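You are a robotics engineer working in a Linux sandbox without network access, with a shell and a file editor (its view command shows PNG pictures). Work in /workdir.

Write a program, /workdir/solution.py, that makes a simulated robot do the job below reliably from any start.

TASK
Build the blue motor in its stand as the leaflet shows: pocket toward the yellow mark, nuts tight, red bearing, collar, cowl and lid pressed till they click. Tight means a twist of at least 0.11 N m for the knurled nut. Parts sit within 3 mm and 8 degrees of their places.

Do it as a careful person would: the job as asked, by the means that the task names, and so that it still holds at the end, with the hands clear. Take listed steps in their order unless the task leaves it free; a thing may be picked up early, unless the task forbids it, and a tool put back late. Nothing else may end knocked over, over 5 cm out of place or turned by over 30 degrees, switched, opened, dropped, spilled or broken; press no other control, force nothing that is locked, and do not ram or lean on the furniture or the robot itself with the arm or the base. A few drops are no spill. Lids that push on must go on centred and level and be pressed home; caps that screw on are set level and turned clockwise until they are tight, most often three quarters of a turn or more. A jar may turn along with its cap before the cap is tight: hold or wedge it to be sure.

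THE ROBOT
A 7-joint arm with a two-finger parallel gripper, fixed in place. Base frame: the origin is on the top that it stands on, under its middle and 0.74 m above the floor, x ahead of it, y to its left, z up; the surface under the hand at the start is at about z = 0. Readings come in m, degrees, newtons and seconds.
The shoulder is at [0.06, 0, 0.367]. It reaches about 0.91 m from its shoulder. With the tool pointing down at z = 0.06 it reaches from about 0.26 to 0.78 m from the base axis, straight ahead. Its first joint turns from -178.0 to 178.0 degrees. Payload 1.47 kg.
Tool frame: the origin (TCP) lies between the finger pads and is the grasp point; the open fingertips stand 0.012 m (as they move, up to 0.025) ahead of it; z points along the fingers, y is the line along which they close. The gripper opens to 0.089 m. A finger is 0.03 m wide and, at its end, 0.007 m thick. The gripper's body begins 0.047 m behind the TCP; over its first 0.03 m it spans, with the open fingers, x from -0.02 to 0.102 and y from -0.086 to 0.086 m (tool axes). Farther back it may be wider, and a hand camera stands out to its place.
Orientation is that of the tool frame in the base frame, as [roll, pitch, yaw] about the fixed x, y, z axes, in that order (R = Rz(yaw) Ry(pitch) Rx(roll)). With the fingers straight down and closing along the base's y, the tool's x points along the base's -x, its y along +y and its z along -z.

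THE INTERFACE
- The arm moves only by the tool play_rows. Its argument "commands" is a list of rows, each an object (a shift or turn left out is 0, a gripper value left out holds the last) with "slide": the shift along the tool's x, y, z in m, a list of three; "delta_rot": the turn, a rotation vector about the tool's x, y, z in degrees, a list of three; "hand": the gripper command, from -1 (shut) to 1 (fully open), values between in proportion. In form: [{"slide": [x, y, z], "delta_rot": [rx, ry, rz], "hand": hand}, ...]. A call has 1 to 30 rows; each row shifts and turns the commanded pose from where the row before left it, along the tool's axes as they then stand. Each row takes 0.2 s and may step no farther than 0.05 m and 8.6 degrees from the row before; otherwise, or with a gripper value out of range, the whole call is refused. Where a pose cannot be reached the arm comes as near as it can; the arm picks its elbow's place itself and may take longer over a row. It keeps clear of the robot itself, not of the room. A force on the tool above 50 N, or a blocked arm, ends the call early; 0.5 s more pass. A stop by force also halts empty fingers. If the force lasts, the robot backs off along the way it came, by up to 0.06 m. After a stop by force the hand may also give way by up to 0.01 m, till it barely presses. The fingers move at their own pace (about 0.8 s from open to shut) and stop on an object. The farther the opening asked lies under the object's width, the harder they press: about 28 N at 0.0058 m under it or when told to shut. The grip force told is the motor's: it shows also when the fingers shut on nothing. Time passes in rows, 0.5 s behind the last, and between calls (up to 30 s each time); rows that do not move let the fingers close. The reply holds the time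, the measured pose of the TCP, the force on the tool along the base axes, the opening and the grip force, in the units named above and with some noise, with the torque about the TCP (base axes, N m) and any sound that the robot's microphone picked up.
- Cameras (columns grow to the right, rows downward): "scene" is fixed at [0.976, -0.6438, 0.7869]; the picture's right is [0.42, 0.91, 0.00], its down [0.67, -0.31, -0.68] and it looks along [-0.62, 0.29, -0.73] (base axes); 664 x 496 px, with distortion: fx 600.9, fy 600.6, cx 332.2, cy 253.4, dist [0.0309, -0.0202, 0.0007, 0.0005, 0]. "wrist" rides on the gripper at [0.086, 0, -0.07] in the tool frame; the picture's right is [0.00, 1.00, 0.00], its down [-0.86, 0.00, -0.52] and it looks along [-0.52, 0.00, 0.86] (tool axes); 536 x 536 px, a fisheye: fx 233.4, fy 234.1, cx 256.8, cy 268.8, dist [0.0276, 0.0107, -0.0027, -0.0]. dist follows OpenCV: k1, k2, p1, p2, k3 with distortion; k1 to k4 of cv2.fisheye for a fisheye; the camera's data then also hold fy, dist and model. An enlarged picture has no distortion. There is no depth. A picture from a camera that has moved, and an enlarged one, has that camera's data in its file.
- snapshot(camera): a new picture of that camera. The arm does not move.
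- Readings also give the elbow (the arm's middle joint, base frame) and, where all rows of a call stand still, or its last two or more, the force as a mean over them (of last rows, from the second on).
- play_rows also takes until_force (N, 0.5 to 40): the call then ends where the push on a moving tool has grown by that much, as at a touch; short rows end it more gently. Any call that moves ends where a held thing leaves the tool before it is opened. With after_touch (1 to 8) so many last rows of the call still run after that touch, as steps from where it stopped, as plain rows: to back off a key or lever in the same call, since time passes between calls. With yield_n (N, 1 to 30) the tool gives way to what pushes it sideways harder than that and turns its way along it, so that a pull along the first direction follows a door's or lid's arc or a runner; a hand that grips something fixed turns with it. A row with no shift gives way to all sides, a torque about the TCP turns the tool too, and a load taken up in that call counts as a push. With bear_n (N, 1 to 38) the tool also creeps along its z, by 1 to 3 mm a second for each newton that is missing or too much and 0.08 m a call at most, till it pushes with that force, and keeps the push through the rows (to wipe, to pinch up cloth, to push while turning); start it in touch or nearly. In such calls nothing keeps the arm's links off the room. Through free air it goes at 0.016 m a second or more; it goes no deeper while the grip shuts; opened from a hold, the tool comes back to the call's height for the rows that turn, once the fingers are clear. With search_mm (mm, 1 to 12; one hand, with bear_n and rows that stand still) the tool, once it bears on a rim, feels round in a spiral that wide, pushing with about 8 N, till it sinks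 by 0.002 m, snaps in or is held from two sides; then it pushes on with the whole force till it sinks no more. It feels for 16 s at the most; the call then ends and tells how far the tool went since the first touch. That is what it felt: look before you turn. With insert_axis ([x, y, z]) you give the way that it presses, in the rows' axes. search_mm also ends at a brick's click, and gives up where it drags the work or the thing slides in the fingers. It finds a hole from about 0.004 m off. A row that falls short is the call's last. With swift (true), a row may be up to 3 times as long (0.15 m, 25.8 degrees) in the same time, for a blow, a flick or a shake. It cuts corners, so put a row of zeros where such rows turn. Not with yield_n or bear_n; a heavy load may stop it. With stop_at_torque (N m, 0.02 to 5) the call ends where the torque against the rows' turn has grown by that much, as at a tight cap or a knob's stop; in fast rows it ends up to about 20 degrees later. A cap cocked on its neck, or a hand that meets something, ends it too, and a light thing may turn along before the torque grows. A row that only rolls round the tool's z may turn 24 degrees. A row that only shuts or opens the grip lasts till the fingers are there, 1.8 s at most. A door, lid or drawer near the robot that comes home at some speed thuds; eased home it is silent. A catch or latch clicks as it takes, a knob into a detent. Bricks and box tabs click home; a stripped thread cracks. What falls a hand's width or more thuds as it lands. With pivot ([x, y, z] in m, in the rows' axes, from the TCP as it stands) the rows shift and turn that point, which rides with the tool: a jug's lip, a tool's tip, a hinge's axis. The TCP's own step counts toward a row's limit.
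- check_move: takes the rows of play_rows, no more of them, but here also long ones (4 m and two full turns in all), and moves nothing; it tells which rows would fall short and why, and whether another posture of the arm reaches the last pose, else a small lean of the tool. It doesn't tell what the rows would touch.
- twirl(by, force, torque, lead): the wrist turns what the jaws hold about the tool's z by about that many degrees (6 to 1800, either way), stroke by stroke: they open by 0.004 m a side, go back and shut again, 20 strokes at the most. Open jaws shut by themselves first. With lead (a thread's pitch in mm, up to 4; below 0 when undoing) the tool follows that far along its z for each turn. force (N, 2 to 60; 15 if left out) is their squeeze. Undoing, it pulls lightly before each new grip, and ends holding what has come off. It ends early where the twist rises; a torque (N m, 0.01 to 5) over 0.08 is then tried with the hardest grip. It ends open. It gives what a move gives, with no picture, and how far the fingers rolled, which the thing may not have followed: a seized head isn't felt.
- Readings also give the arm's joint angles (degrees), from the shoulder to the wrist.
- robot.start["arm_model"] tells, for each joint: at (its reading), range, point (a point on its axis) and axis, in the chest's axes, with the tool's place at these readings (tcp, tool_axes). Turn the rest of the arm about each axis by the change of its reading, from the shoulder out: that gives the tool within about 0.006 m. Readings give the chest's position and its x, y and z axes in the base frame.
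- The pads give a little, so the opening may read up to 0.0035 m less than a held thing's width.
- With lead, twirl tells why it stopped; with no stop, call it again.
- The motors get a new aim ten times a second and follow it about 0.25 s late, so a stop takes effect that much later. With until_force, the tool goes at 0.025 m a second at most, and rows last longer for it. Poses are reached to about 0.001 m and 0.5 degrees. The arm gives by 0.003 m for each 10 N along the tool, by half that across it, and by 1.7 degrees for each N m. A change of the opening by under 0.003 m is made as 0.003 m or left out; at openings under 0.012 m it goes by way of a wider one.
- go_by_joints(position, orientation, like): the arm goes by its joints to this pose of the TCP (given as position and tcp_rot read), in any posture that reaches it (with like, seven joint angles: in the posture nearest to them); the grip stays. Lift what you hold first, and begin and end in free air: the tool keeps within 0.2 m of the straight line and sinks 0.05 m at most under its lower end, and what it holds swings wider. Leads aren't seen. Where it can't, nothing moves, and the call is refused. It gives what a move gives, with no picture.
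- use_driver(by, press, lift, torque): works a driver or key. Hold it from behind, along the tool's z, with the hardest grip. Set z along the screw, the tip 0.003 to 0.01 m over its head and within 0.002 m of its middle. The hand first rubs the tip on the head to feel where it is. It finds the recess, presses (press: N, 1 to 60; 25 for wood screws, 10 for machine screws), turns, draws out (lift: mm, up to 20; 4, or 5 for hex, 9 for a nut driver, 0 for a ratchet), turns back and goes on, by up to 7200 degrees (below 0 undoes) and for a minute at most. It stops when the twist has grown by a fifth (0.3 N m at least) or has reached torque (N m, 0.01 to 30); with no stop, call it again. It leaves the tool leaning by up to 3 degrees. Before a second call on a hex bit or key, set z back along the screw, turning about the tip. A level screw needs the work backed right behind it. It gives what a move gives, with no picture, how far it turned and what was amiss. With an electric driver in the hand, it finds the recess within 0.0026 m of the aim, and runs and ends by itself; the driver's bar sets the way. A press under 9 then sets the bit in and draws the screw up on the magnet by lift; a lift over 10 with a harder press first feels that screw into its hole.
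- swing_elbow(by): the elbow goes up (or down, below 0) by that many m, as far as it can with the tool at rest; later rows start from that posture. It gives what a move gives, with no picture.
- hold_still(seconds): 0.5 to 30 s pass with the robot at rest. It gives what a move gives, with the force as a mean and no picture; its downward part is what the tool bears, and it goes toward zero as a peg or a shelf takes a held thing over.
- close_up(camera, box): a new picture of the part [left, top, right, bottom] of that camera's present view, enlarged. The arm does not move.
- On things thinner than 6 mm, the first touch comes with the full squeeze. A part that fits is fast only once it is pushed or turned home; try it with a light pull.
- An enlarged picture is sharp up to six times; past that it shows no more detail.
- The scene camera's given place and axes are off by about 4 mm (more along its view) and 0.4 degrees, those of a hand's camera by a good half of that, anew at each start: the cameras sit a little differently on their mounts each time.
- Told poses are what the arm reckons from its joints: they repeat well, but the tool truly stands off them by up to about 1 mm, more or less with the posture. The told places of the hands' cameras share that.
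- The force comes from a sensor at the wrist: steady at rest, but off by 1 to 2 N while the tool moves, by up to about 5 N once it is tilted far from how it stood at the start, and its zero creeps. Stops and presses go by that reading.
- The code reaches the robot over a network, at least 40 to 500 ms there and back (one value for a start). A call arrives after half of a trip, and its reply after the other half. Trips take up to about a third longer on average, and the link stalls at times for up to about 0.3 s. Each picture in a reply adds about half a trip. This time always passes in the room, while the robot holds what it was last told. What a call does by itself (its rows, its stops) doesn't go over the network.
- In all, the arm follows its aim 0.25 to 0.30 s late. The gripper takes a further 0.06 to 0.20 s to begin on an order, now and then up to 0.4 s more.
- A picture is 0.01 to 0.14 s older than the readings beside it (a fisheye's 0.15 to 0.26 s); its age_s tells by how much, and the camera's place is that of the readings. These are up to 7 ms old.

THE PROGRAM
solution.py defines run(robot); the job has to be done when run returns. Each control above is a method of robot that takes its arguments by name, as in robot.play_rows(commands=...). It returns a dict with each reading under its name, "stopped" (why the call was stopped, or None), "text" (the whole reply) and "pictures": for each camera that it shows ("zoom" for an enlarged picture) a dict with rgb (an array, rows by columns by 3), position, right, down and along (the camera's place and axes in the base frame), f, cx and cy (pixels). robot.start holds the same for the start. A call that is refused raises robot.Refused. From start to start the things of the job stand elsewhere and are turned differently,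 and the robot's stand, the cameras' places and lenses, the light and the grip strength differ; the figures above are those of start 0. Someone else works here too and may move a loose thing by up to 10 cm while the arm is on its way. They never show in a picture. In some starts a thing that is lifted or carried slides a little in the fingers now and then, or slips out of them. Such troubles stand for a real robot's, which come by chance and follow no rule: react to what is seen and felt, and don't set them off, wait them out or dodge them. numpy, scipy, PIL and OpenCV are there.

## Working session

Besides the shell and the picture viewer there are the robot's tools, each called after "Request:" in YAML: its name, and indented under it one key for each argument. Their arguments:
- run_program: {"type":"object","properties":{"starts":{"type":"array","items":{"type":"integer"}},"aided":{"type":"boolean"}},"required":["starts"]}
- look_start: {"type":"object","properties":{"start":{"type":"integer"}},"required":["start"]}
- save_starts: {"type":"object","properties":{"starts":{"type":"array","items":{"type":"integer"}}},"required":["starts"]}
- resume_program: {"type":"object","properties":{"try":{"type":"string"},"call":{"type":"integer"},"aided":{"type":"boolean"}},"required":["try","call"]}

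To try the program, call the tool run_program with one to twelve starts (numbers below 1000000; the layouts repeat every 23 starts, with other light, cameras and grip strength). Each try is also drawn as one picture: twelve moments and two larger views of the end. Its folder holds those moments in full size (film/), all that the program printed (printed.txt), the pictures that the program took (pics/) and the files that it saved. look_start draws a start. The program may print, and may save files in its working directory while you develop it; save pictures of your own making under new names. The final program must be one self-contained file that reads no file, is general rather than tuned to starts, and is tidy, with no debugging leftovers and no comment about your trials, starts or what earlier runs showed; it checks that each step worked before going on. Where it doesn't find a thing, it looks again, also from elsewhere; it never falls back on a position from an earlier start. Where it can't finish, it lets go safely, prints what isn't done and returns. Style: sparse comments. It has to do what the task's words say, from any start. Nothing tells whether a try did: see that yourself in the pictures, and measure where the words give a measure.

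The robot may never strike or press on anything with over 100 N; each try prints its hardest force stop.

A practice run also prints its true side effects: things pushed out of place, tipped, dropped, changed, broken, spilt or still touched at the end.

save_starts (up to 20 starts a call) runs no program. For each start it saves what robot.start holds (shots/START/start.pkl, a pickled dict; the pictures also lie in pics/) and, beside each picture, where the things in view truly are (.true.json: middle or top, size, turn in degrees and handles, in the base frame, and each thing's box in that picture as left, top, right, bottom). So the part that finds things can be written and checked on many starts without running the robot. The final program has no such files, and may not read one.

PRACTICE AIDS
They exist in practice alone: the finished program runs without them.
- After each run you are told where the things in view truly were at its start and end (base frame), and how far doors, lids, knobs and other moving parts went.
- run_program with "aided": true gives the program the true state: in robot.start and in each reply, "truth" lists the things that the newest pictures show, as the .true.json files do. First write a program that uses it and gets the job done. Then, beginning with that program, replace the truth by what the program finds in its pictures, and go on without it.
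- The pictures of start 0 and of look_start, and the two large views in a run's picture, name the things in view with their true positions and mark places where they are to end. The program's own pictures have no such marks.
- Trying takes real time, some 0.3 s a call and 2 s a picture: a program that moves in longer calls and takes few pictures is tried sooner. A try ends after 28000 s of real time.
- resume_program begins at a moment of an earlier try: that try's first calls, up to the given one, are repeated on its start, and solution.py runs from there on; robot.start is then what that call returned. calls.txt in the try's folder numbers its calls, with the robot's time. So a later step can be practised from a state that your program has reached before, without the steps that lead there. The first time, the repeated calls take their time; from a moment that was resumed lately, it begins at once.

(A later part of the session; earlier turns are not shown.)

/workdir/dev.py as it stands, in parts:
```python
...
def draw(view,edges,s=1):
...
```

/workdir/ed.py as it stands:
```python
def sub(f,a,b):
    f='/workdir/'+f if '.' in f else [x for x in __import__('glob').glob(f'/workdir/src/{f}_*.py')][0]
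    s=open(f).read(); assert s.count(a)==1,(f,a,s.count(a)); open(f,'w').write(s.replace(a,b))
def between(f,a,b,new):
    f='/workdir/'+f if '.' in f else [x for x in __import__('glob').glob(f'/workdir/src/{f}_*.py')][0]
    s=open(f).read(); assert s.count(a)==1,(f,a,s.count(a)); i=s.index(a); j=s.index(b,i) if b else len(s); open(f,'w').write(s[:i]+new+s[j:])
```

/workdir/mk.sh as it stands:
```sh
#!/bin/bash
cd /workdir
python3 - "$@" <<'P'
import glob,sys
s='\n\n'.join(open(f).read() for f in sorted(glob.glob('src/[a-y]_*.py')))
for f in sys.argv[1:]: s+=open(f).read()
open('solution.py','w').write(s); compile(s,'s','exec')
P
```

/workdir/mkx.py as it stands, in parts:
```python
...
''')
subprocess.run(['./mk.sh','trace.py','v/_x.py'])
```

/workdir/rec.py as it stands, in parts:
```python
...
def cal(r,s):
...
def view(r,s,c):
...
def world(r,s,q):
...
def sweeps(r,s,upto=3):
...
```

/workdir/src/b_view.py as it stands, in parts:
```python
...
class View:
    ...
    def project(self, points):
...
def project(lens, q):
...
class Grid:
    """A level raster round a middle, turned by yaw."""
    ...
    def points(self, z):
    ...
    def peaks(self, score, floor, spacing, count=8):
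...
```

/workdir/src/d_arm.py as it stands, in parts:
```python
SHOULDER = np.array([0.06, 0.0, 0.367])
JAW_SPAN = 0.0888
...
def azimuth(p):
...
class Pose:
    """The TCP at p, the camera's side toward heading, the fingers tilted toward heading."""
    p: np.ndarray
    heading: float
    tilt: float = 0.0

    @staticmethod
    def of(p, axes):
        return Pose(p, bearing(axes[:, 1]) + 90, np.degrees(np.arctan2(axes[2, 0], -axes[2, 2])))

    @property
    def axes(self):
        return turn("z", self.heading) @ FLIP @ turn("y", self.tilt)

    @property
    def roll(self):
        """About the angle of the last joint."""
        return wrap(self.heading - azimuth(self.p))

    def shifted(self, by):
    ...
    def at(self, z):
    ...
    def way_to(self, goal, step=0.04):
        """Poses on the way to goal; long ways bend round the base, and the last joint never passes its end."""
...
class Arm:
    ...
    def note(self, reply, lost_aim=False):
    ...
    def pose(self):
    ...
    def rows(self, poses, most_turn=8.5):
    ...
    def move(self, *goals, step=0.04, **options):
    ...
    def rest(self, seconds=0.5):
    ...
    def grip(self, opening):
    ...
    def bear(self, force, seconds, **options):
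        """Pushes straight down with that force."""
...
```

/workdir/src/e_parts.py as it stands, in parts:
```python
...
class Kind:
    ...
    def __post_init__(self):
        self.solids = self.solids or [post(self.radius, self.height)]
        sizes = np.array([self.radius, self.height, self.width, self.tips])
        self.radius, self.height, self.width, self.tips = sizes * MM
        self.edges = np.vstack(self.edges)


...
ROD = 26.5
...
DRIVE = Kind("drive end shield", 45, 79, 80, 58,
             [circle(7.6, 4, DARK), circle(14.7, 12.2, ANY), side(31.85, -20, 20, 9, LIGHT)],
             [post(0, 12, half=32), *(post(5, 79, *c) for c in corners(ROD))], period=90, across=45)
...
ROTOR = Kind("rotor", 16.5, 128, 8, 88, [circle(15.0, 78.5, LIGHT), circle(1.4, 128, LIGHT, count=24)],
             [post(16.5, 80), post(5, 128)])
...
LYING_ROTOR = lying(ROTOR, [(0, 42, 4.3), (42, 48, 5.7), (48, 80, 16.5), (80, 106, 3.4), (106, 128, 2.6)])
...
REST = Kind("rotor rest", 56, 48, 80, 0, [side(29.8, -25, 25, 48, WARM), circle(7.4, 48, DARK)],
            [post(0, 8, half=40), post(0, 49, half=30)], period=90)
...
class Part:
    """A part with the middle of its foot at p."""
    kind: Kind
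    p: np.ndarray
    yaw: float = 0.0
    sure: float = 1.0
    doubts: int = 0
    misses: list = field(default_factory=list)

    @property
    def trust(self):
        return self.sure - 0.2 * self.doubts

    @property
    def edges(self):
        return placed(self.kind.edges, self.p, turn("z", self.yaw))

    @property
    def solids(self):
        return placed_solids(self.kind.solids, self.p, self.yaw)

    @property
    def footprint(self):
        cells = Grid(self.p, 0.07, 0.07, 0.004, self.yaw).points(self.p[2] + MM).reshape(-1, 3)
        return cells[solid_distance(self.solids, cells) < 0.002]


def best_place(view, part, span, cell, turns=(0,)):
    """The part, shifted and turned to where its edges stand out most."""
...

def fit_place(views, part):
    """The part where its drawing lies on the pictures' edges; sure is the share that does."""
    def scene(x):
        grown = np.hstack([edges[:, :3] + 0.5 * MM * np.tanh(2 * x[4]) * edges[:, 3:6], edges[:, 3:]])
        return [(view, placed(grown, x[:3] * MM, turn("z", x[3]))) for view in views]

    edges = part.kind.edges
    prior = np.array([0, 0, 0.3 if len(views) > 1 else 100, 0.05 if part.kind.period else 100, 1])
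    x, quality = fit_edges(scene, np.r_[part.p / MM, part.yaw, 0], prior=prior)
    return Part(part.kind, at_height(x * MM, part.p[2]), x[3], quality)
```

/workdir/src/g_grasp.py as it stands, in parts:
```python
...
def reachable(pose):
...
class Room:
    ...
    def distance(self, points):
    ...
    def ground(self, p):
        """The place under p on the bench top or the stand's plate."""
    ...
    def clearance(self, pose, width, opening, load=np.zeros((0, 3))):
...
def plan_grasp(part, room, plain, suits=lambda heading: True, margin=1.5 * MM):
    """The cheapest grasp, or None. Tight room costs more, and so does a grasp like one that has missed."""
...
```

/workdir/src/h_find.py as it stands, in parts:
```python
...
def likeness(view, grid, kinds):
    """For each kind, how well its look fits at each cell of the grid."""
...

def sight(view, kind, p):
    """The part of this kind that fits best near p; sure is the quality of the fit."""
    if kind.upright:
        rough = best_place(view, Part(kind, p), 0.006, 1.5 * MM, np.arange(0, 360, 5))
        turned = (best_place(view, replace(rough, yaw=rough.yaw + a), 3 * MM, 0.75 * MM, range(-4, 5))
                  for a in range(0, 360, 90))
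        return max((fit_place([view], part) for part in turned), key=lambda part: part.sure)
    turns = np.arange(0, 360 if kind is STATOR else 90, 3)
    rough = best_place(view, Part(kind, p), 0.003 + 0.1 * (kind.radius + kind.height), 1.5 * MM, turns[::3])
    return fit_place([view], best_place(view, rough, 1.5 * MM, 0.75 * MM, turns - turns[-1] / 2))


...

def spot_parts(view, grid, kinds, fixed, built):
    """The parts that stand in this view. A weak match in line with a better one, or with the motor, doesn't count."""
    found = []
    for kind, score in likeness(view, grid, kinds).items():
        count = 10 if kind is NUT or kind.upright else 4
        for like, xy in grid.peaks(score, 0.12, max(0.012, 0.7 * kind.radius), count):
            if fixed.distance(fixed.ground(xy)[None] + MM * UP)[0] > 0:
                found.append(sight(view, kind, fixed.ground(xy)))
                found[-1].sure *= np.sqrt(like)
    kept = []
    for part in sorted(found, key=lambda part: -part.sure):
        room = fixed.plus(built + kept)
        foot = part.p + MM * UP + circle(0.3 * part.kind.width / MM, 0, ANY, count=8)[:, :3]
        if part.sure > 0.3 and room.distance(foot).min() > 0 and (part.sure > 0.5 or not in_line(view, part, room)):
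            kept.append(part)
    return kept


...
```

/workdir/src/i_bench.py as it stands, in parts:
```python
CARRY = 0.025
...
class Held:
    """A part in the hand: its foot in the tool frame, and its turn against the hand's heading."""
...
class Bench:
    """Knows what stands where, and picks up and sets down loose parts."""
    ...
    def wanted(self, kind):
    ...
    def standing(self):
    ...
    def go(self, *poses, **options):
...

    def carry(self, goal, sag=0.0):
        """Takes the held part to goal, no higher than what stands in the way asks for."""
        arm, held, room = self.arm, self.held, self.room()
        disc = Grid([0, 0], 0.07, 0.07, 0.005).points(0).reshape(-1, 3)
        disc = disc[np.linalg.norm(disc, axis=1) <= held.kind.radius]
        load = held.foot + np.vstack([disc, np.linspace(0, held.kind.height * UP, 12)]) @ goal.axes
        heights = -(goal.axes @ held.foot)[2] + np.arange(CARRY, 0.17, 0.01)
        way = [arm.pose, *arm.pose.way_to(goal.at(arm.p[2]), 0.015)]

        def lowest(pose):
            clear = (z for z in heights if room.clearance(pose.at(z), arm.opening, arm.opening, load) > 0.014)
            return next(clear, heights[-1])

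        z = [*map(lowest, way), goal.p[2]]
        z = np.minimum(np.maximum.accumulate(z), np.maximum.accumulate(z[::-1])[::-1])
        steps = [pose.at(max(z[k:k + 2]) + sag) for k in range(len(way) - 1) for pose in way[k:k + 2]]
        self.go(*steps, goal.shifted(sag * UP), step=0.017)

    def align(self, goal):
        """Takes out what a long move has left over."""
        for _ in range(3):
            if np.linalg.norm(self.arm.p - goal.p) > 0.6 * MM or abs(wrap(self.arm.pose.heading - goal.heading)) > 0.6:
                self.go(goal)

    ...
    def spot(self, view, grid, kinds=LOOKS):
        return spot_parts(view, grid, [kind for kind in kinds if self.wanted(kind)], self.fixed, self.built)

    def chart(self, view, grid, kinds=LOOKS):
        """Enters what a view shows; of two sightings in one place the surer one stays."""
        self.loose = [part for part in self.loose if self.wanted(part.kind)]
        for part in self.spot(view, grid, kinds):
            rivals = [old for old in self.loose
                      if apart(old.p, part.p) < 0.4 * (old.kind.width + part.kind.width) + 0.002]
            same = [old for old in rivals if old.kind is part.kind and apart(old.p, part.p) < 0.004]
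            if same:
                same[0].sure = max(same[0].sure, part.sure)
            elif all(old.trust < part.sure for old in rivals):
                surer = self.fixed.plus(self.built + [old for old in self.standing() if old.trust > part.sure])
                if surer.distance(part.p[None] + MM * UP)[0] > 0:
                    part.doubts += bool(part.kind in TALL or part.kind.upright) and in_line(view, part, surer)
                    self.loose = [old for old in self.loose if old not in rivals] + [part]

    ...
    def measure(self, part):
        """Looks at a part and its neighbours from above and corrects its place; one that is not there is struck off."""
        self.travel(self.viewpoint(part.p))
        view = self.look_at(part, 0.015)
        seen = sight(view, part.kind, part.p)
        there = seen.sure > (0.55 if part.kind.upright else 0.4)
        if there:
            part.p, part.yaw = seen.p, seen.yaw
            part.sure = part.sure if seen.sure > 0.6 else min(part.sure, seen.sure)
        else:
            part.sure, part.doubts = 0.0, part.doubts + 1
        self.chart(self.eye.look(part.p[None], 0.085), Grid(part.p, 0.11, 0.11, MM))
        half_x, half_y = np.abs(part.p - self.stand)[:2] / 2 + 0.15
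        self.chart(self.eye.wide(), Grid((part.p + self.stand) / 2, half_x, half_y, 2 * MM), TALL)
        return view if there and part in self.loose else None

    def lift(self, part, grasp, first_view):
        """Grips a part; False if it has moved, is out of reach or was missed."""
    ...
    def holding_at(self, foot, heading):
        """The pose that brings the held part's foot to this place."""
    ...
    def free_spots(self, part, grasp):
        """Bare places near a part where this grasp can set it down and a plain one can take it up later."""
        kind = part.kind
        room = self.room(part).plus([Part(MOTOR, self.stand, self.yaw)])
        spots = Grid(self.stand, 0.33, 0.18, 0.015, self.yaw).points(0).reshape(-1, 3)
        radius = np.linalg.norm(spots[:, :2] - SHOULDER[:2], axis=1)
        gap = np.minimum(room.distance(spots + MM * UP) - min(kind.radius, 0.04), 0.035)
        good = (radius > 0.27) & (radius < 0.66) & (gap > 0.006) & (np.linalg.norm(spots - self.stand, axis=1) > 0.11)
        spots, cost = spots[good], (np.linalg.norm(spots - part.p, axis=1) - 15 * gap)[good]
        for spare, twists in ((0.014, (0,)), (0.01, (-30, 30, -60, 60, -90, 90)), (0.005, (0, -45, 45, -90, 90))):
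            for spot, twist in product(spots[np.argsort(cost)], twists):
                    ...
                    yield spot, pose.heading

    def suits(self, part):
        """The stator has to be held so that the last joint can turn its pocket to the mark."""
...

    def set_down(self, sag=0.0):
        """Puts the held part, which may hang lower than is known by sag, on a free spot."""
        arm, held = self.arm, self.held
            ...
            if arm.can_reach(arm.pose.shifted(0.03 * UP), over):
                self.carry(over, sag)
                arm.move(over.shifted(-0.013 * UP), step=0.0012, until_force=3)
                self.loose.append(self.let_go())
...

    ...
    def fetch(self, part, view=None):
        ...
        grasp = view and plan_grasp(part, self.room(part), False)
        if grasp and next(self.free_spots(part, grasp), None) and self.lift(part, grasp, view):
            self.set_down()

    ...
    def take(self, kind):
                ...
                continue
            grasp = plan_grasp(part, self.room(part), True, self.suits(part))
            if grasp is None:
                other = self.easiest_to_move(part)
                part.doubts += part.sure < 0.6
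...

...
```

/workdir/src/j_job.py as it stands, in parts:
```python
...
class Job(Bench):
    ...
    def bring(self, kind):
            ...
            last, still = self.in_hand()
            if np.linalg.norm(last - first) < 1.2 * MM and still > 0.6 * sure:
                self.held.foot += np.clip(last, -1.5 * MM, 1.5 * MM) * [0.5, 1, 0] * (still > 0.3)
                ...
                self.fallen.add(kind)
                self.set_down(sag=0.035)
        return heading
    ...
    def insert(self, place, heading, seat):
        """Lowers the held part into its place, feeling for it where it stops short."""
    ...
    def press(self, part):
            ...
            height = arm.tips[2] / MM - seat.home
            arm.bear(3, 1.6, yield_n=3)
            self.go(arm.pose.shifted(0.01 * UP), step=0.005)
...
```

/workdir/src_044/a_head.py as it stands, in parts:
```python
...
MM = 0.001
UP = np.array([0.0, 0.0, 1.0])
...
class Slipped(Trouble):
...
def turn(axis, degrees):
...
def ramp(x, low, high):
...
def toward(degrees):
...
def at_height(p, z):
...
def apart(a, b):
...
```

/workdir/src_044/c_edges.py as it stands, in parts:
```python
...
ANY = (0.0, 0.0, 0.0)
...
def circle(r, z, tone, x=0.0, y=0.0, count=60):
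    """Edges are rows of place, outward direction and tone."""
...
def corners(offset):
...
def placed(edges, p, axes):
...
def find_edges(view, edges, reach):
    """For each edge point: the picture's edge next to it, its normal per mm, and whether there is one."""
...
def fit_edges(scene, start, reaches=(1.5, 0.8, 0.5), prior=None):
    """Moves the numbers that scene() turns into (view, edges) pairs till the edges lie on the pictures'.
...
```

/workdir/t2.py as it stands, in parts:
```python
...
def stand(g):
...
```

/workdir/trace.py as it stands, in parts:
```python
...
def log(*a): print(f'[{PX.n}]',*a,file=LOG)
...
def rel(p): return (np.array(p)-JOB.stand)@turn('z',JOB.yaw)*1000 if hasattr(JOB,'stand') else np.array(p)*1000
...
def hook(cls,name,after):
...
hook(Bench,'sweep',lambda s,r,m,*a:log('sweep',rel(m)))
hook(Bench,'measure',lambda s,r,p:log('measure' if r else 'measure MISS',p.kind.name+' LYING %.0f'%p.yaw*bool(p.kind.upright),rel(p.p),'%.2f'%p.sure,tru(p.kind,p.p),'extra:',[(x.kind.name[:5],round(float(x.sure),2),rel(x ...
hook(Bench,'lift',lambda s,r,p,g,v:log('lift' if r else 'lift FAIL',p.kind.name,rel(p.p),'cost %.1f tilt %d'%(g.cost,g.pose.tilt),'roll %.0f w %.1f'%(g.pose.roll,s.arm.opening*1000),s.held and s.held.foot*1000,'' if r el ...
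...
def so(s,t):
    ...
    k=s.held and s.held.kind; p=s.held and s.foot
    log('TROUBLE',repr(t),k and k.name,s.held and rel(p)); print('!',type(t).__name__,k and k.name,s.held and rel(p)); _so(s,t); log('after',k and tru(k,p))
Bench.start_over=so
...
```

```bash
cd /workdir && ls runs/047_start301/pics | sed -n 1,400p | grep -E "^0?(27[3-9])" | head -20; python3 pics.py 3 0.8 47:301:276-278; cat rec.py
```

```text
from dev import *
import pics,re
def cal(r,s):
    stand,yaw,mount,gain,lp,ly=pickle.load(open(f'runs/{r:03d}_start{s}/cal.pkl','rb'))
    return stand,yaw,mount,gain,Room(np.vstack([ROBOT_SOLIDS,Part(STAND,stand,yaw).solids]),lp,ly)
def view(r,s,c):
    stand,yaw,(mount,bias),gain,_=cal(r,s)
    pic=load(pics.zooms(f'runs/{r:03d}_start{s}')[c])
    return View(pic,gain,-bias)
def world(r,s,q):
    stand,yaw=cal(r,s)[:2]; return stand+turn('z',yaw)@(np.array(q,float)*MM)
def wides(run):
    calls=[l.split() for l in open(f'{run}/calls.txt')]; n=[int(c[0]) for c in calls if c[3]=='snapshot']
    fs=sorted(glob.glob(f'{run}/pics/*wrist.png'),key=lambda f:int(re.findall(r'(\d+)_wrist',f)[0]))
    return dict(zip(n[::-1],fs[::-1]))
CAMAX=np.array([[0,1,0],[-0.857,0,-0.515],[-0.515,0,0.857]]).T
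def sweeps(r,s,upto=3):
    run=f'runs/{r:03d}_start{s}'; stand,yaw,(mount,bias),gain,_=cal(r,s); Z=pics.zooms(run); Wd=wides(run)
    for l in [l for l in open(run+'/log.txt') if '] sweep' in l][:upto]:
        m=re.match(r'\[(\d+)\] sweep \[([^\]]*)\]',l); c=int(m[1]); mid=world(r,s,m[2].split())
        w=load(Wd[c]); hand=camera_axes(w)@CAMAX.T; err=mount@hand.T-bias; vs=[]; k=c-1
        while k in Z: vs.append(View(load(Z[k]),gain,err)); k-=1
        hx,hy=(0.16,0.235) if len(vs)>4 else (0.14,0.14)
        yield stitched([View(w,gain,err),*sorted(vs,key=lambda v:v.picture['f'])],Grid(mid,hx+0.06,hy+0.06,0.5*MM,yaw)),Grid(mid,hx+0.04,hy+0.03,MM,yaw)
```

View /workdir/v/a.png

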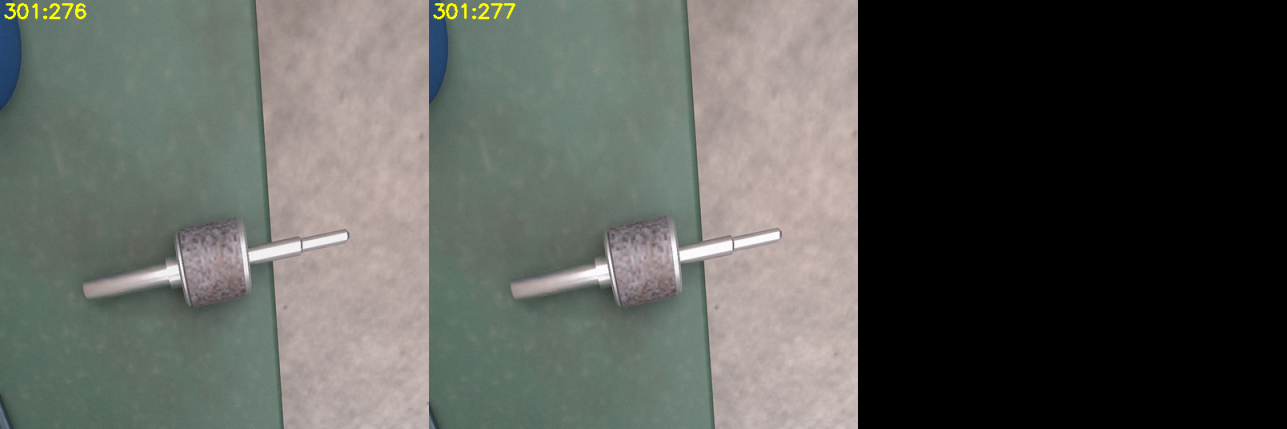

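```bash
cd /workdir && cat dev.py | head -40; cat > t35.py <<'E'
from rec import *
v=view(47,301,276); p=world(47,301,[6.7,-199,0])
s=sight(v,LYING_ROTOR,p); print(s.p,s.yaw,s.sure)
im=np.clip(v.rgb,0,255).astype(np.uint8); S=2; im=cv2.resize(im,None,fx=S,fy=S)
uv,n,good=find_edges(v,s.edges,0.5*MM); miss=((v.project(s.edges[:,:3])-uv)*n).sum(1)
for q,g,m in zip(v.project(s.edges[:,:3]),good,miss): cv2.circle(im,tuple(int(x) for x in (q+.5)*S),2,(0,255,0) if g and abs(m)<.35 else (255,0,0),-1)
cv2.imwrite('v/a.png',im[400:900,100:1000,::-1])
E
python3 t35.py
```

```text
import glob,pickle,sys
for f in sorted(glob.glob('/workdir/src/[a-y]_*.py')): exec(compile(open(f).read(),f,'exec'))
from truth import *
from mont import mont
np.set_printoptions(precision=3,suppress=True,linewidth=150)
def draw(view,edges,s=1):
    im=np.clip(view.rgb,0,255).astype(np.uint8)[:,:,::-1].copy()
    if s!=1: im=cv2.resize(im,None,fx=s,fy=s,interpolation=cv2.INTER_CUBIC)
    for u,v in view.project(edges[:,:3]): cv2.circle(im,(int(((u+.5)*s-.5)*16),int(((v+.5)*s-.5)*16)),12,(255,0,255),-1,cv2.LINE_AA,4)
    return im
def grid_img(view,o,ex,ey,x0,x1,y0,y1,s,grid=5,gamma=0.8):
    xs=np.arange(x0,x1,s);ys=np.arange(y0,y1,s)
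    X,Y=np.meshgrid(xs,ys)
    im=view.sample(view.project(o+(X[...,None]*np.array(ex)+Y[...,None]*np.array(ey))/1000))[:,:,::-1]
    im=(255*np.clip(im/255.,0,1)**gamma).astype(np.uint8).copy()
    if grid:
        ov=im.copy()
        for x in range(int(np.ceil(x0/grid))*grid,int(x1),grid):
            c=int(round((x-x0)/s)); cv2.line(ov,(c,0),(c,len(ys)),(0,0,255),1)
        for y in range(int(np.ceil(y0/grid))*grid,int(y1),grid):
            c=int(round((y-y0)/s)); cv2.line(ov,(0,c),(len(xs),c),(0,0,255),1)
        im=cv2.addWeighted(im,0.75,ov,0.25,0)
        for x in range(int(np.ceil(x0/grid/2))*grid*2,int(x1),grid*2): cv2.putText(im,str(x),(int((x-x0)/s)-8,10),0,0.35,(255,255,0),1)
        for y in range(int(np.ceil(y0/grid/2))*grid*2,int(y1),grid*2): cv2.putText(im,str(-y),(0,int((y-y0)/s)+3),0,0.35,(255,255,0),1)
    return im
[ 0.556 -0.074  0.   ] 452.65028583098785 0.4421768707482993
```

View /workdir/v/a.png

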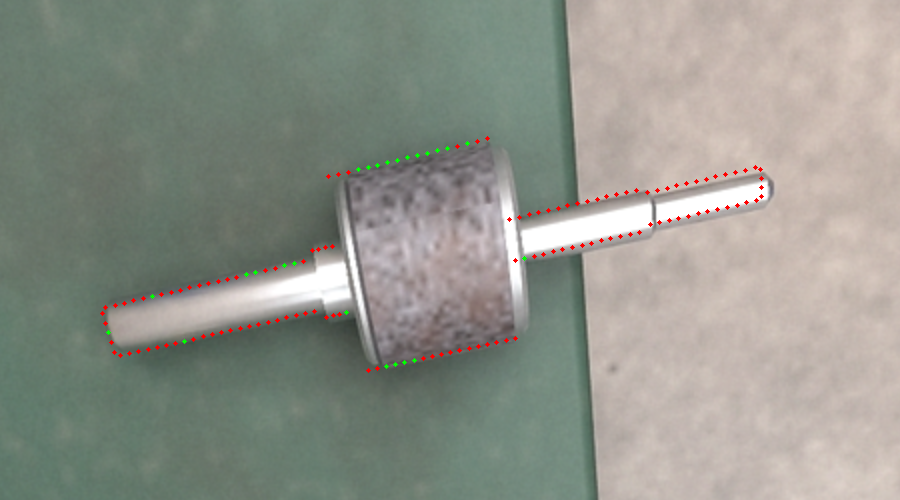

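```bash
cd /workdir && cat > t36.py <<'E'
from rec import *
for k,(v,g) in enumerate(sweeps(47,310,4)):
    if k==3:
        sc=likeness(v,g,[DRIVE])[DRIVE]; print(g.peaks(sc,0.02,0.03,4))
        cv2.imwrite('v/a.png',np.clip(v.rgb[::-1,:,::-1],0,255).astype(np.uint8))
        print([(p.kind.name,p.sure) for p in spot_parts(v,g,[DRIVE],cal(47,310)[4],[])])
E
python3 t36.py
```

```text
[(0.9324281215667725, array([ 0.353, -0.123])), (0.14898636937141418, array([ 0.323, -0.098])), (0.13444241881370544, array([ 0.384, -0.144])), (0.12796592712402344, array([ 0.374, -0.092]))]
[('drive end shield', np.float64(0.45959949329513755))]
```

View /workdir/v/a.png

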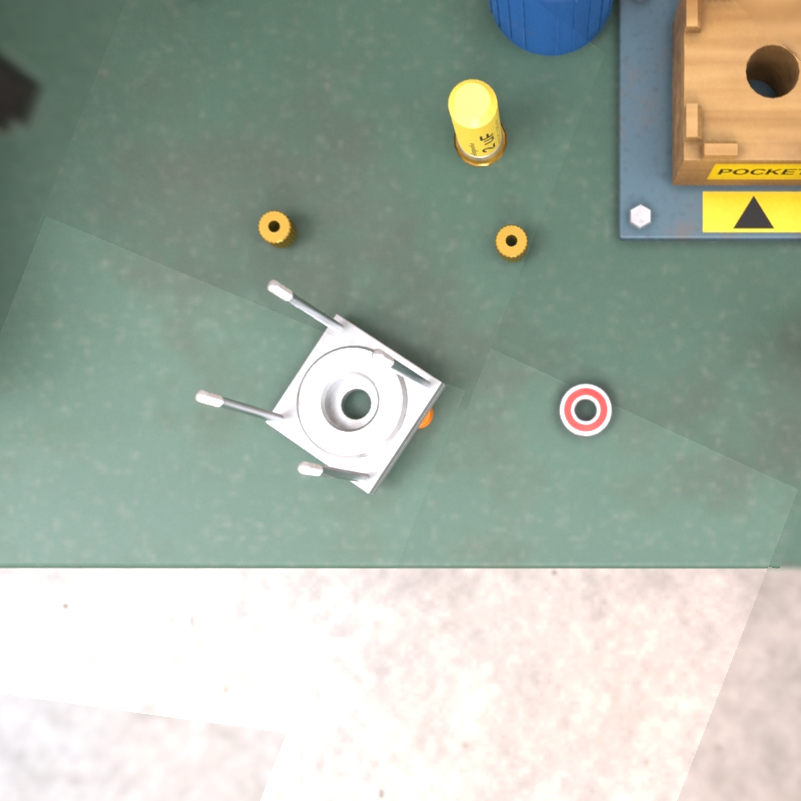

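```bash
cd /workdir && cp -r src src_047 && python3 - <<'E'
from ed import *
sub('j','arm.bear(3, 1.6, yield_n=3)','arm.bear(3, 1.6, yield_n=8)')
sub('j','np.linalg.norm(last - first) < 1.2 * MM','np.linalg.norm(last - first) < 2 * MM')
between('e','''    """A part with the middle''','''    @property
    def solids''','''    """A part with the middle of its foot at p. One that may rest on another thing has a lean, a rotation vector;
    its p lies under the place where it is gripped."""
    kind: Kind
    p: np.ndarray
    yaw: float = 0.0
    sure: float = 1.0
    lean: tuple = ()
    doubts: int = 0
    misses: list = field(default_factory=list)

    @property
    def trust(self):
        return self.sure - 0.2 * self.doubts

    @property
    def leans(self):
        return np.linalg.norm(self.lean) > 4

    def with_lean(self, lean):
        tipped = Rotation.from_rotvec([*lean, 0], degrees=True).apply(self.kind.grip * UP)
        return replace(self, p=self.p + at_height(tipped, 0), lean=tuple(lean))

    def lay(self, edges):
        foot, axes = self.p, turn("z", self.yaw)
        if self.lean:
            axes = Rotation.from_rotvec([*self.lean, 0], degrees=True).as_matrix() @ axes
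            raised = min(self.kind.radius, 0.036) * np.hypot(*axes[:2, 2])
            foot = at_height(foot - self.kind.grip * axes[:, 2], foot[2] + raised)
        return placed(edges, foot, axes)

    @property
    def edges(self):
        return self.lay(self.kind.edges)

''')
sub('e','''        self.edges = np.vstack(self.edges)
''','''        self.grip = (self.tips + self.height) / 2
        self.edges = np.vstack(self.edges)
''')
between('e','''def fit_place''',None,'''def fit_place(views, part):
    """The part where its drawing lies on the pictures' edges; sure is the share that does."""
    def scene(x):
        grown = np.hstack([edges[:, :3] + 0.5 * MM * np.tanh(2 * x[4]) * edges[:, 3:6], edges[:, 3:]])
        return [(view, Part(part.kind, x[:3] * MM, x[3], lean=tuple(x[5:])).lay(grown)) for view in views]

    edges = part.kind.edges
    prior = np.r_[0, 0, 0.3 if len(views) > 1 else 100, 0.05 if part.kind.period else 100, 1, [0.02] * len(part.lean)]
    x, quality = fit_edges(scene, np.r_[part.p / MM, part.yaw, 0, part.lean], prior=prior)
    return Part(part.kind, at_height(x * MM, part.p[2]), x[3], quality, tuple(x[5:]))


def fit_leaning(view, flat):
    """The part as it rests on some other thing, where that fits the picture clearly better than flat."""
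    leans = [angle * toward(a)[:2] for angle in (8, 18) for a in range(0, 360, 45)]
    best = max((fit_place([view], flat.with_lean(lean)) for lean in leans), key=lambda part: part.sure)
    return best if best.leans and best.sure > flat.sure + 0.15 else flat
''')
E
cat > t36.py <<'E'
from rec import *
import time
for k,(v,g) in enumerate(sweeps(47,310,4)):
    if k==3:
        p=spot_parts(v,g,[DRIVE],cal(47,310)[4],[])[0]; t=time.time()
        s=sight(v,DRIVE,p.p); l=fit_leaning(v,s); print(s.p,s.yaw,s.sure,'|',l.p,l.yaw,l.sure,l.lean,time.time()-t)
        e=np.vstack([l.edges,l.lay(np.vstack([circle(2.5,79,ANY,*c,12) for c in corners(ROD)]))])
        cv2.imwrite('v/a.png',draw(v,e,2)[::-1][500:1050,330:950])
E
python3 t36.py
```

```text
[ 0.354 -0.123  0.   ] 56.587943722820945 0.4807692307692308 | [ 0.347 -0.118  0.   ] 56.667633720701744 0.9663461538461539 (np.float64(-5.015023421968166), np.float64(-6.923371160898785)) 0.6969523429870605
```

View /workdir/v/a.png

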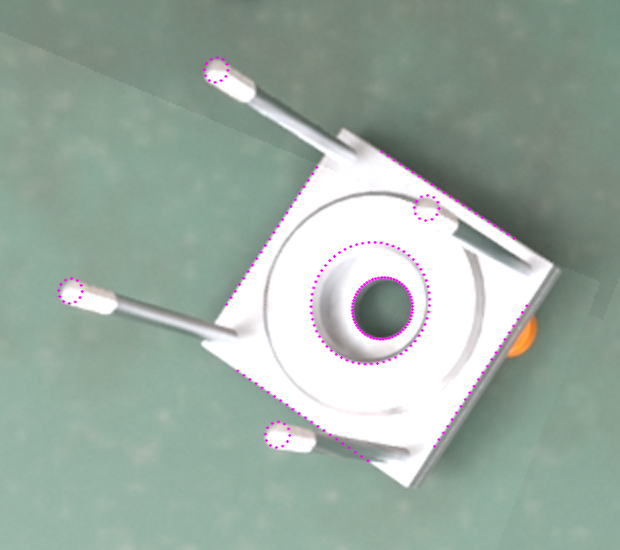

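```bash
cd /workdir && python3 - <<'E'
from ed import *
between('e','''    """A part with the middle''','''    @property
    def solids''','''    """A part with the middle of its foot at p.

    One that was dropped may rest on another thing. Then lean is its rotation vector, and p lies under its grip.
    """
    kind: Kind
    p: np.ndarray
    yaw: float = 0.0
    sure: float = 1.0
    lean: tuple = ()
    dropped: bool = False
    doubts: int = 0
    misses: list = field(default_factory=list)

    @property
    def trust(self):
        return self.sure - 0.2 * self.doubts

    @property
    def axes(self):
        tipped = Rotation.from_rotvec([*self.lean, 0], degrees=True).as_matrix() if self.lean else np.eye(3)
        return tipped @ turn("z", self.yaw)

    @property
    def under_foot(self):
        return at_height(self.p - self.kind.grip * self.axes[:, 2], self.p[2])

    def lay(self, edges):
        axes = self.axes
        return placed(edges, self.under_foot + min(self.kind.radius, 0.036) * np.hypot(*axes[:2, 2]) * UP, axes)

    @property
    def edges(self):
        return self.lay(self.kind.edges)

''')
between('e','''def fit_leaning''',None,'''def fit_leaning(view, flat):
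    """The part as it rests on some other thing, where that fits the picture clearly better than flat."""
    tipped = [replace(flat, lean=tuple(angle * toward(a)[:2])) for angle in (8, 18) for a in range(0, 360, 45)]
    fits = (fit_place([view], replace(part, p=2 * part.p - part.under_foot)) for part in tipped)
    best = max(fits, key=lambda part: part.sure)
    return best if 4 < np.hypot(*best.lean) < 40 and best.sure > flat.sure + 0.15 else flat
''')
sub('h','''def sight(view, kind, p):''','''def sight(view, kind, p, dropped):''')
sub('h','''    return fit_place([view], best_place(view, rough, 1.5 * MM, 0.75 * MM, turns - turns[-1] / 2))''',
'''    flat = fit_place([view], best_place(view, rough, 1.5 * MM, 0.75 * MM, turns - turns[-1] / 2))
    return fit_leaning(view, flat) if dropped and flat.sure < 0.7 and kind is not ROTOR else flat''')
sub('h','''def spot_parts(view, grid, kinds, fixed, built):''','''def spot_parts(view, grid, kinds, fixed, built, fallen):''')
sub('h','''                found.append(sight(view, kind, fixed.ground(xy)))
                found[-1].sure *= np.sqrt(like)
''','''                part = sight(view, kind, fixed.ground(xy), kind in fallen and like > 0.25)
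                sure = part.sure * np.sqrt(like) * (0.8 if part.lean else 1)
                found.append(replace(part, sure=sure, dropped=(kind.upright or kind) in fallen))
''')
sub('h','''circle(0.3 * part.kind.width / MM, 0''','''circle(0.0 if part.dropped else 0.3 * part.kind.width / MM, 0''')
sub('i','''        return spot_parts(view, grid, [kind for kind in kinds if self.wanted(kind)], self.fixed, self.built)''',
'''        kinds = [kind for kind in kinds if self.wanted(kind)]
        return spot_parts(view, grid, kinds, self.fixed, self.built, self.fallen)''')
between('i','''        """Enters what a view shows''','''            same = [''','''        """Enters what a view shows. Of two sightings in one place the surer one stays, unless one part fell there."""
        self.loose = [part for part in self.loose if self.wanted(part.kind)]
        for part in self.spot(view, grid, kinds):
            rivals = [old for old in self.loose if (old.kind is part.kind or not (part.lean or old.lean))
                      and apart(old.p, part.p) < 0.4 * (old.kind.width + part.kind.width) + 0.002]
''')
between('i','''        seen = sight(view, part.kind, part.p)''','''            part.sure = part.sure if''','''        seen = sight(view, part.kind, part.under_foot, part.dropped)
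        there = seen.sure > max(0.3, (0.55 if part.kind.upright else 0.4) - 0.1 * part.doubts * part.dropped)
        if there:
            part.p, part.yaw, part.lean = seen.p, seen.yaw, seen.lean
''')
sub('i','''            grasp = plan_grasp(part, self.room(part), True, self.suits(part))
            if grasp is None:
                other''','''            grasp = None if part.lean else plan_grasp(part, self.room(part), True, self.suits(part))
            if grasp is None:
                other''')
sub('i','''self.lift(part, grasp, view):
            self.set_down()''','''self.lift(part, grasp, view):
            self.set_down(0.015 * part.dropped)''')
sub('i','''    def set_down(self, sag=0.0):
        """Puts the held part, which may hang lower than is known by sag, on a free spot."""''','''    def set_down(self, slack=0.0):
        """Puts the held part, whose height in the hand is known to within slack, on a free spot."""''')
sub('i','''                self.carry(over, sag)
                arm.move(over.shifted(-0.013 * UP), step''','''                self.carry(over, slack)
                arm.move(over.shifted(-(0.013 + slack) * UP), step''')
sub('j','self.set_down(sag=0.035)','self.set_down(slack=0.035)')
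between('i','''    def carry(self''','''    def align(''','''    def spots(self, half_y, cell):
        """Places on the bench that the hand reaches well."""
        spots = Grid(self.stand, 0.33, half_y, cell, self.yaw).points(0).reshape(-1, 3)
        radius = np.linalg.norm(spots[:, :2] - SHOULDER[:2], axis=1)
        return spots[(radius > 0.27) & (radius < 0.66) & (np.linalg.norm(spots - self.stand, axis=1) > 0.11)]

    def detour(self, goal, room):
        """A pose on the way to goal that keeps the held part over bare bench, above all where it rises or sinks."""
        start, held = self.arm.pose, self.held

        def hazard(poses):
            feet = np.array([pose.p + pose.axes @ held.foot for pose in poses]) * [1, 1, 0]
            gaps = [room.distance(feet + z * UP) - min(held.kind.radius, 0.045) for z in (MM, 0.04)]
            return ramp(np.array(gaps), 0.01, -0.005).sum(0).mean()

        def cost(via):
            legs = sum(apart(end.p, via.p) * (1 + 8 * (end.p + end.axes @ held.foot)[2])
                       * (0.25 + hazard(end.way_to(via.at(end.p[2]), 0.02))) for end in (start, goal))
            return legs + 2 * abs(goal.p[2] - start.p[2]) * hazard([via])

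        roll, tilt = (start.roll + goal.roll) / 2, (start.tilt + goal.tilt) / 2
        vias = [Pose(at_height(p, start.p[2]), azimuth(p) + roll, tilt) for p in self.spots(0.15, 0.03)]
        vias = [via for via in vias if reachable(via) and reachable(via.at(max(goal.p[2], start.p[2]) + 0.05))
                and apart(start.p, via.p) + apart(via.p, goal.p) < apart(start.p, goal.p) + 0.2]
        return min([start, goal.at(start.p[2]), *vias], key=cost)

    def carry(self, goal, slack=0.0):
        """Takes the held part to goal, no higher than what stands in the way asks for."""
        arm, held, room = self.arm, self.held, self.room()
        disc = Grid([0, 0], 0.07, 0.07, 0.005).points(0).reshape(-1, 3)
        disc = disc[np.linalg.norm(disc, axis=1) <= held.kind.radius]
        load = held.foot + np.vstack([disc, np.linspace(0, held.kind.height * UP, 12)]) @ goal.axes
        heights = -(goal.axes @ held.foot)[2] + np.arange(CARRY, 0.17, 0.01)

        def lowest(pose):
            clear = (z for z in heights if room.clearance(pose.at(z), arm.opening, arm.opening, load) > 0.014)
            return next(clear, heights[-1])

        via = self.detour(goal, room)
        out, on = [arm.pose, *arm.pose.way_to(via, 0.015)], [via, *via.way_to(goal.at(via.p[2]), 0.015)]
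        z = [max(lowest(pose), arm.p[2]) for pose in out] + [max(lowest(pose), goal.p[2]) for pose in on]
        z = np.minimum(np.maximum.accumulate(z), np.maximum.accumulate(z[::-1])[::-1]) + slack
        way = out + on
        steps = [pose.at(max(z[k:k + 2])) for k in range(len(way) - 1) for pose in way[k:k + 2]]
        self.go(*steps, goal.shifted(slack * UP), step=0.017)

''')
between('i','''        spots = Grid(self.stand, 0.33, 0.18''','''        for spare, twists''','''        spots = self.spots(0.12 if kind is ROTOR else 0.18, 0.015)
        gap = np.minimum(room.distance(spots + MM * UP) - min(kind.radius, 0.04), 0.035)
        spots, cost = spots[gap > 0.006], (np.linalg.norm(spots - part.p, axis=1) - 15 * gap)[gap > 0.006]
''')
E
grep -n "def way_to" -A16 src/d_arm.py | head -20; sed -n 1,40p t28.py
```

```text
41:    def way_to(self, goal, step=0.04):
42-        """Poses on the way to goal; long ways bend round the base, and the last joint never passes its end."""
43-        length = np.linalg.norm(goal.p - self.p)
44-        swing = azimuth(goal.p) - azimuth(self.p)
45-        spin = swing + goal.roll - self.roll
46-        n = int(max(length * 1.1 / step, np.hypot(spin, goal.tilt - self.tilt) / 8)) + 1
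47-        poses = []
48-        for t in np.arange(1, n + 1) / n:
49-            p = self.p + t * (goal.p - self.p)
50-            if abs(swing) > 15:
51-                r = (1 - t) * apart(self.p, SHOULDER) + t * apart(goal.p, SHOULDER)
52-                p = at_height(SHOULDER + r * toward(azimuth(self.p) + t * swing), p[2])
53-            poses.append(Pose(p, self.heading + t * spin, self.tilt + t * (goal.tilt - self.tilt)))
54-        return poses
55-
56-
57-class Arm:
from t6 import *
from multiprocessing import Pool
L=pickle.load(open('layouts.pkl','rb')); L[14]=(L[14][0],0); L[20]=(L[20][0],0)
Z={DRIVE:40,RED_BEARING:43,STATOR:47,ROTOR:12,SPACER:89,GREEN_BEARING:96,SHIELD:94,FAN:115,COLLAR:127,COWL:104}
def one(i):
    rng=np.random.default_rng(i)
    S,yaw=L[i]; P=parts_of(i)
    rest=Part(REST,S+turn('z',yaw)@[0.16,0.06,0],yaw)
    def room(ps,rob=ROBOT_SOLIDS): return Room(np.vstack([rob,Part(STAND,S,yaw).solids,rest.solids]+[p.solids for p in ps]),S+0.235*toward(yaw+90),yaw)
    order=sorted(P,key=lambda p:KINDS.index(p.kind)); out=[]; n=0
    for k,p in enumerate(order):
        built=[Part(q.kind,at_height(S,Z[q.kind]*MM),yaw) for q in order[:k] if q.kind in Z]
        for _ in range(2):
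            while True:
                q=Part(p.kind,p.p+rng.uniform(0.05,0.1)*toward(rng.uniform(0,360)),p.yaw)
                rob=np.array([[0,0,0,0,0,0.105,0.07]])
                if room(order[k+1:],rob).distance(q.footprint).min()>0.006 and ((q.p-S)@turn('z',yaw))[1]>-0.24: break
            n+=1; r=room(built)
            if plan_grasp(q,r,False) is None:
                out.append(f'{p.kind.name[-7:]} r{apart(q.p,SHOULDER):.2f} {((q.p-S)@turn("z",yaw)*1000).round()[:2]}')
    return f'{i} {len(out)}/{n} '+'; '.join(out)
if __name__=='__main__':
    print('\n'.join(Pool(2).map(one,range(23))))
```

```bash
cd /workdir && python3 - <<'E'
from ed import *
sub('i','not (part.lean or old.lean))','not (part.dropped or old.dropped))')
sub('i','''                if surer.distance(part.p[None] + MM * UP)[0] > 0:''','''                if part.dropped or surer.distance(part.p[None] + MM * UP)[0] > 0:''')
sub('trace.py',"""' LYING %.0f'%p.yaw*bool(p.kind.upright),""","""' LYING %.0f'%p.yaw*bool(p.kind.upright)+(' LEAN %.0f'%np.hypot(*p.lean) if p.lean else ''),""")
E
cat >> trace.py <<'E'
hook(Bench,'detour',lambda s,r,g,room:log('  via',rel(s.arm.p)[:2],rel(r.p)[:2],rel(g.p)[:2]))
E
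cat > stress.py <<'E'

RNG=None; ARMED=False
_carry=Bench.carry
def carry(s,*a,**k):
    global RNG,ARMED
    RNG=RNG or np.random.default_rng(int(s.stand[0]*1e7))
    ARMED=RNG.random()<0.27
    try: _carry(s,*a,**k)
    finally: ARMED=False
Bench.carry=carry
_follow=Arm.follow
def follow(s,poses,**o):
    if not ARMED: return _follow(s,poses,**o)
    h=JOB.held; ok=[k for k,p in enumerate(poses) if 2<k<len(poses)-4 and apart(p.p+p.axes@h.foot,JOB.stand)>0.062+0.5*h.kind.radius]
    if not ok: return _follow(s,poses,**o)
    k=RNG.choice(ok); cut=max(0,k-6)
    if cut: _follow(s,poses[:cut])
    n=len(s.rows(poses[cut:k])); rows=s.rows(poses[cut:k+3]); rows[n-1]['hand']=float(min(1,2*(s.opening+0.008)/JAW_SPAN-1))
    s.holding=0; s.note(s.robot.play_rows(commands=rows),lost_aim=True); s.rest(1.0)
    s.move(s.pose.shifted(0.09*UP)); s.grip(0)
    raise Slipped('test')
Arm.follow=follow
E
cat > t37.py <<'E'
from rec import *
import time
class A: pass
for r,s in ((47,310),(47,308),(47,305)):
    b=Bench.__new__(Bench); b.loose=[]; b.built=[]; b.held=None; b.fallen=set()
    b.stand,b.yaw,_,_,b.fixed=cal(r,s)
    for sw in sweeps(r,s): b.chart(*sw)
    im=np.full((500,900,3),255,np.uint8); P=lambda p:tuple(int(x) for x in ((p-b.stand)@turn('z',b.yaw)*1000*[1,-1,0]+[450,250,0])[:2])
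    g=Grid(b.stand,0.449,0.249,MM,b.yaw).points(MM); d=np.concatenate([b.room().distance(x.reshape(-1,3)) for x in np.array_split(g,50)]).reshape(g.shape[:2])
    im[:499,:899][d[::-1]<=0]=170
    for p in list(b.standing()):
        if p.kind is REST: continue
        gr=plan_grasp(p,b.room(p),True,b.suits(p))
        if not gr: continue
        b.arm=A(); b.arm.pose=gr.pose; b.arm.p=gr.pose.p; b.arm.opening=gr.width
        b.held=Held(p.kind,(p.p-gr.pose.p)@gr.pose.axes,0,gr); i=b.loose.index(p); b.loose.remove(p)
        out=[]; b.go=lambda *a,**k:out.extend(a); t=time.time()
        b.carry(b.holding_at(at_height(b.stand,0.134),azimuth(b.stand))); t=time.time()-t
        z=[(q.p+q.axes@b.held.foot)[2] for q in out]
        for a,c,h in zip(out,out[1:],z): cv2.line(im,P(a.p),P(c.p),(0,0,255) if h>0.1 else (0,160,255) if h>0.03 else (0,150,0),2)
        cv2.putText(im,p.kind.name[-7:],P(p.p),0,0.4,(0,0,0),1)
        b.held=None; b.loose.insert(i,p)
    print(t); cv2.imwrite(f'v/p{s}.png',im[60:])
cv2.imwrite('v/a.png',np.vstack([cv2.imread(f'v/p{s}.png') for s in (310,308)]))
E
python3 t37.py
```

```text
0.18391656875610352
0.1503584384918213
0.21728730201721191
```

View /workdir/v/a.png

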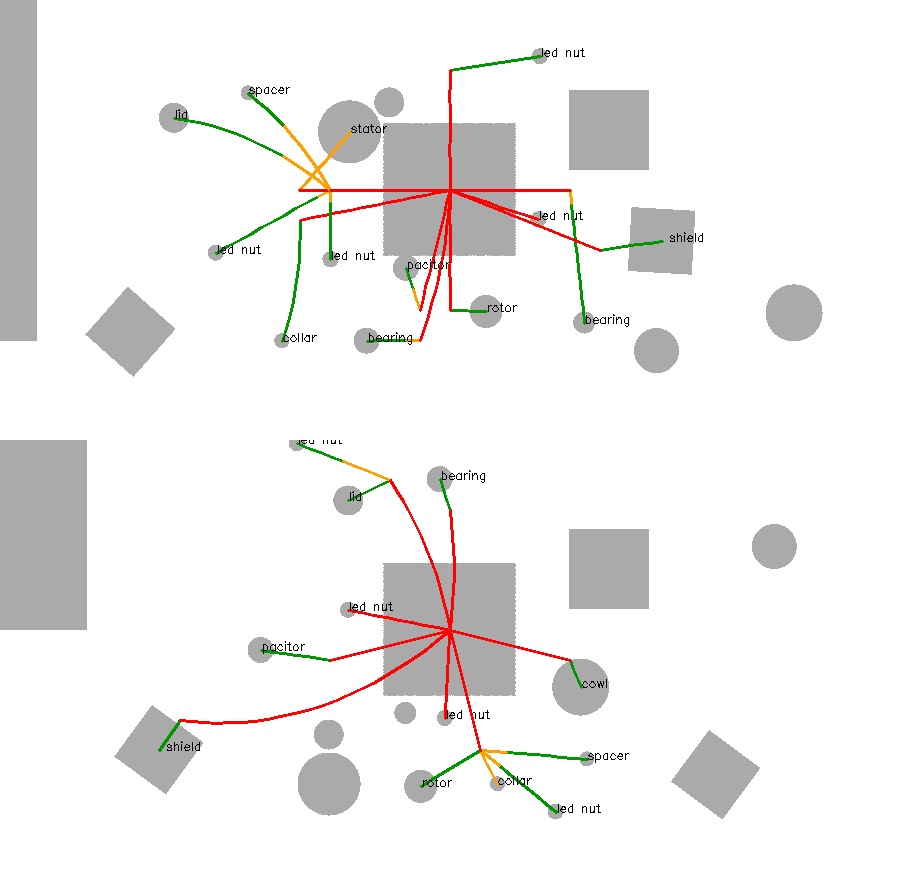

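```bash
cd /workdir && ./mk.sh trace.py stress.py && sed -i "s/; print('!',type(t).__name__,k and k.name,s.held and rel(p))//" trace.py && ./mk.sh trace.py stress.py
```

```text
(no output)
```

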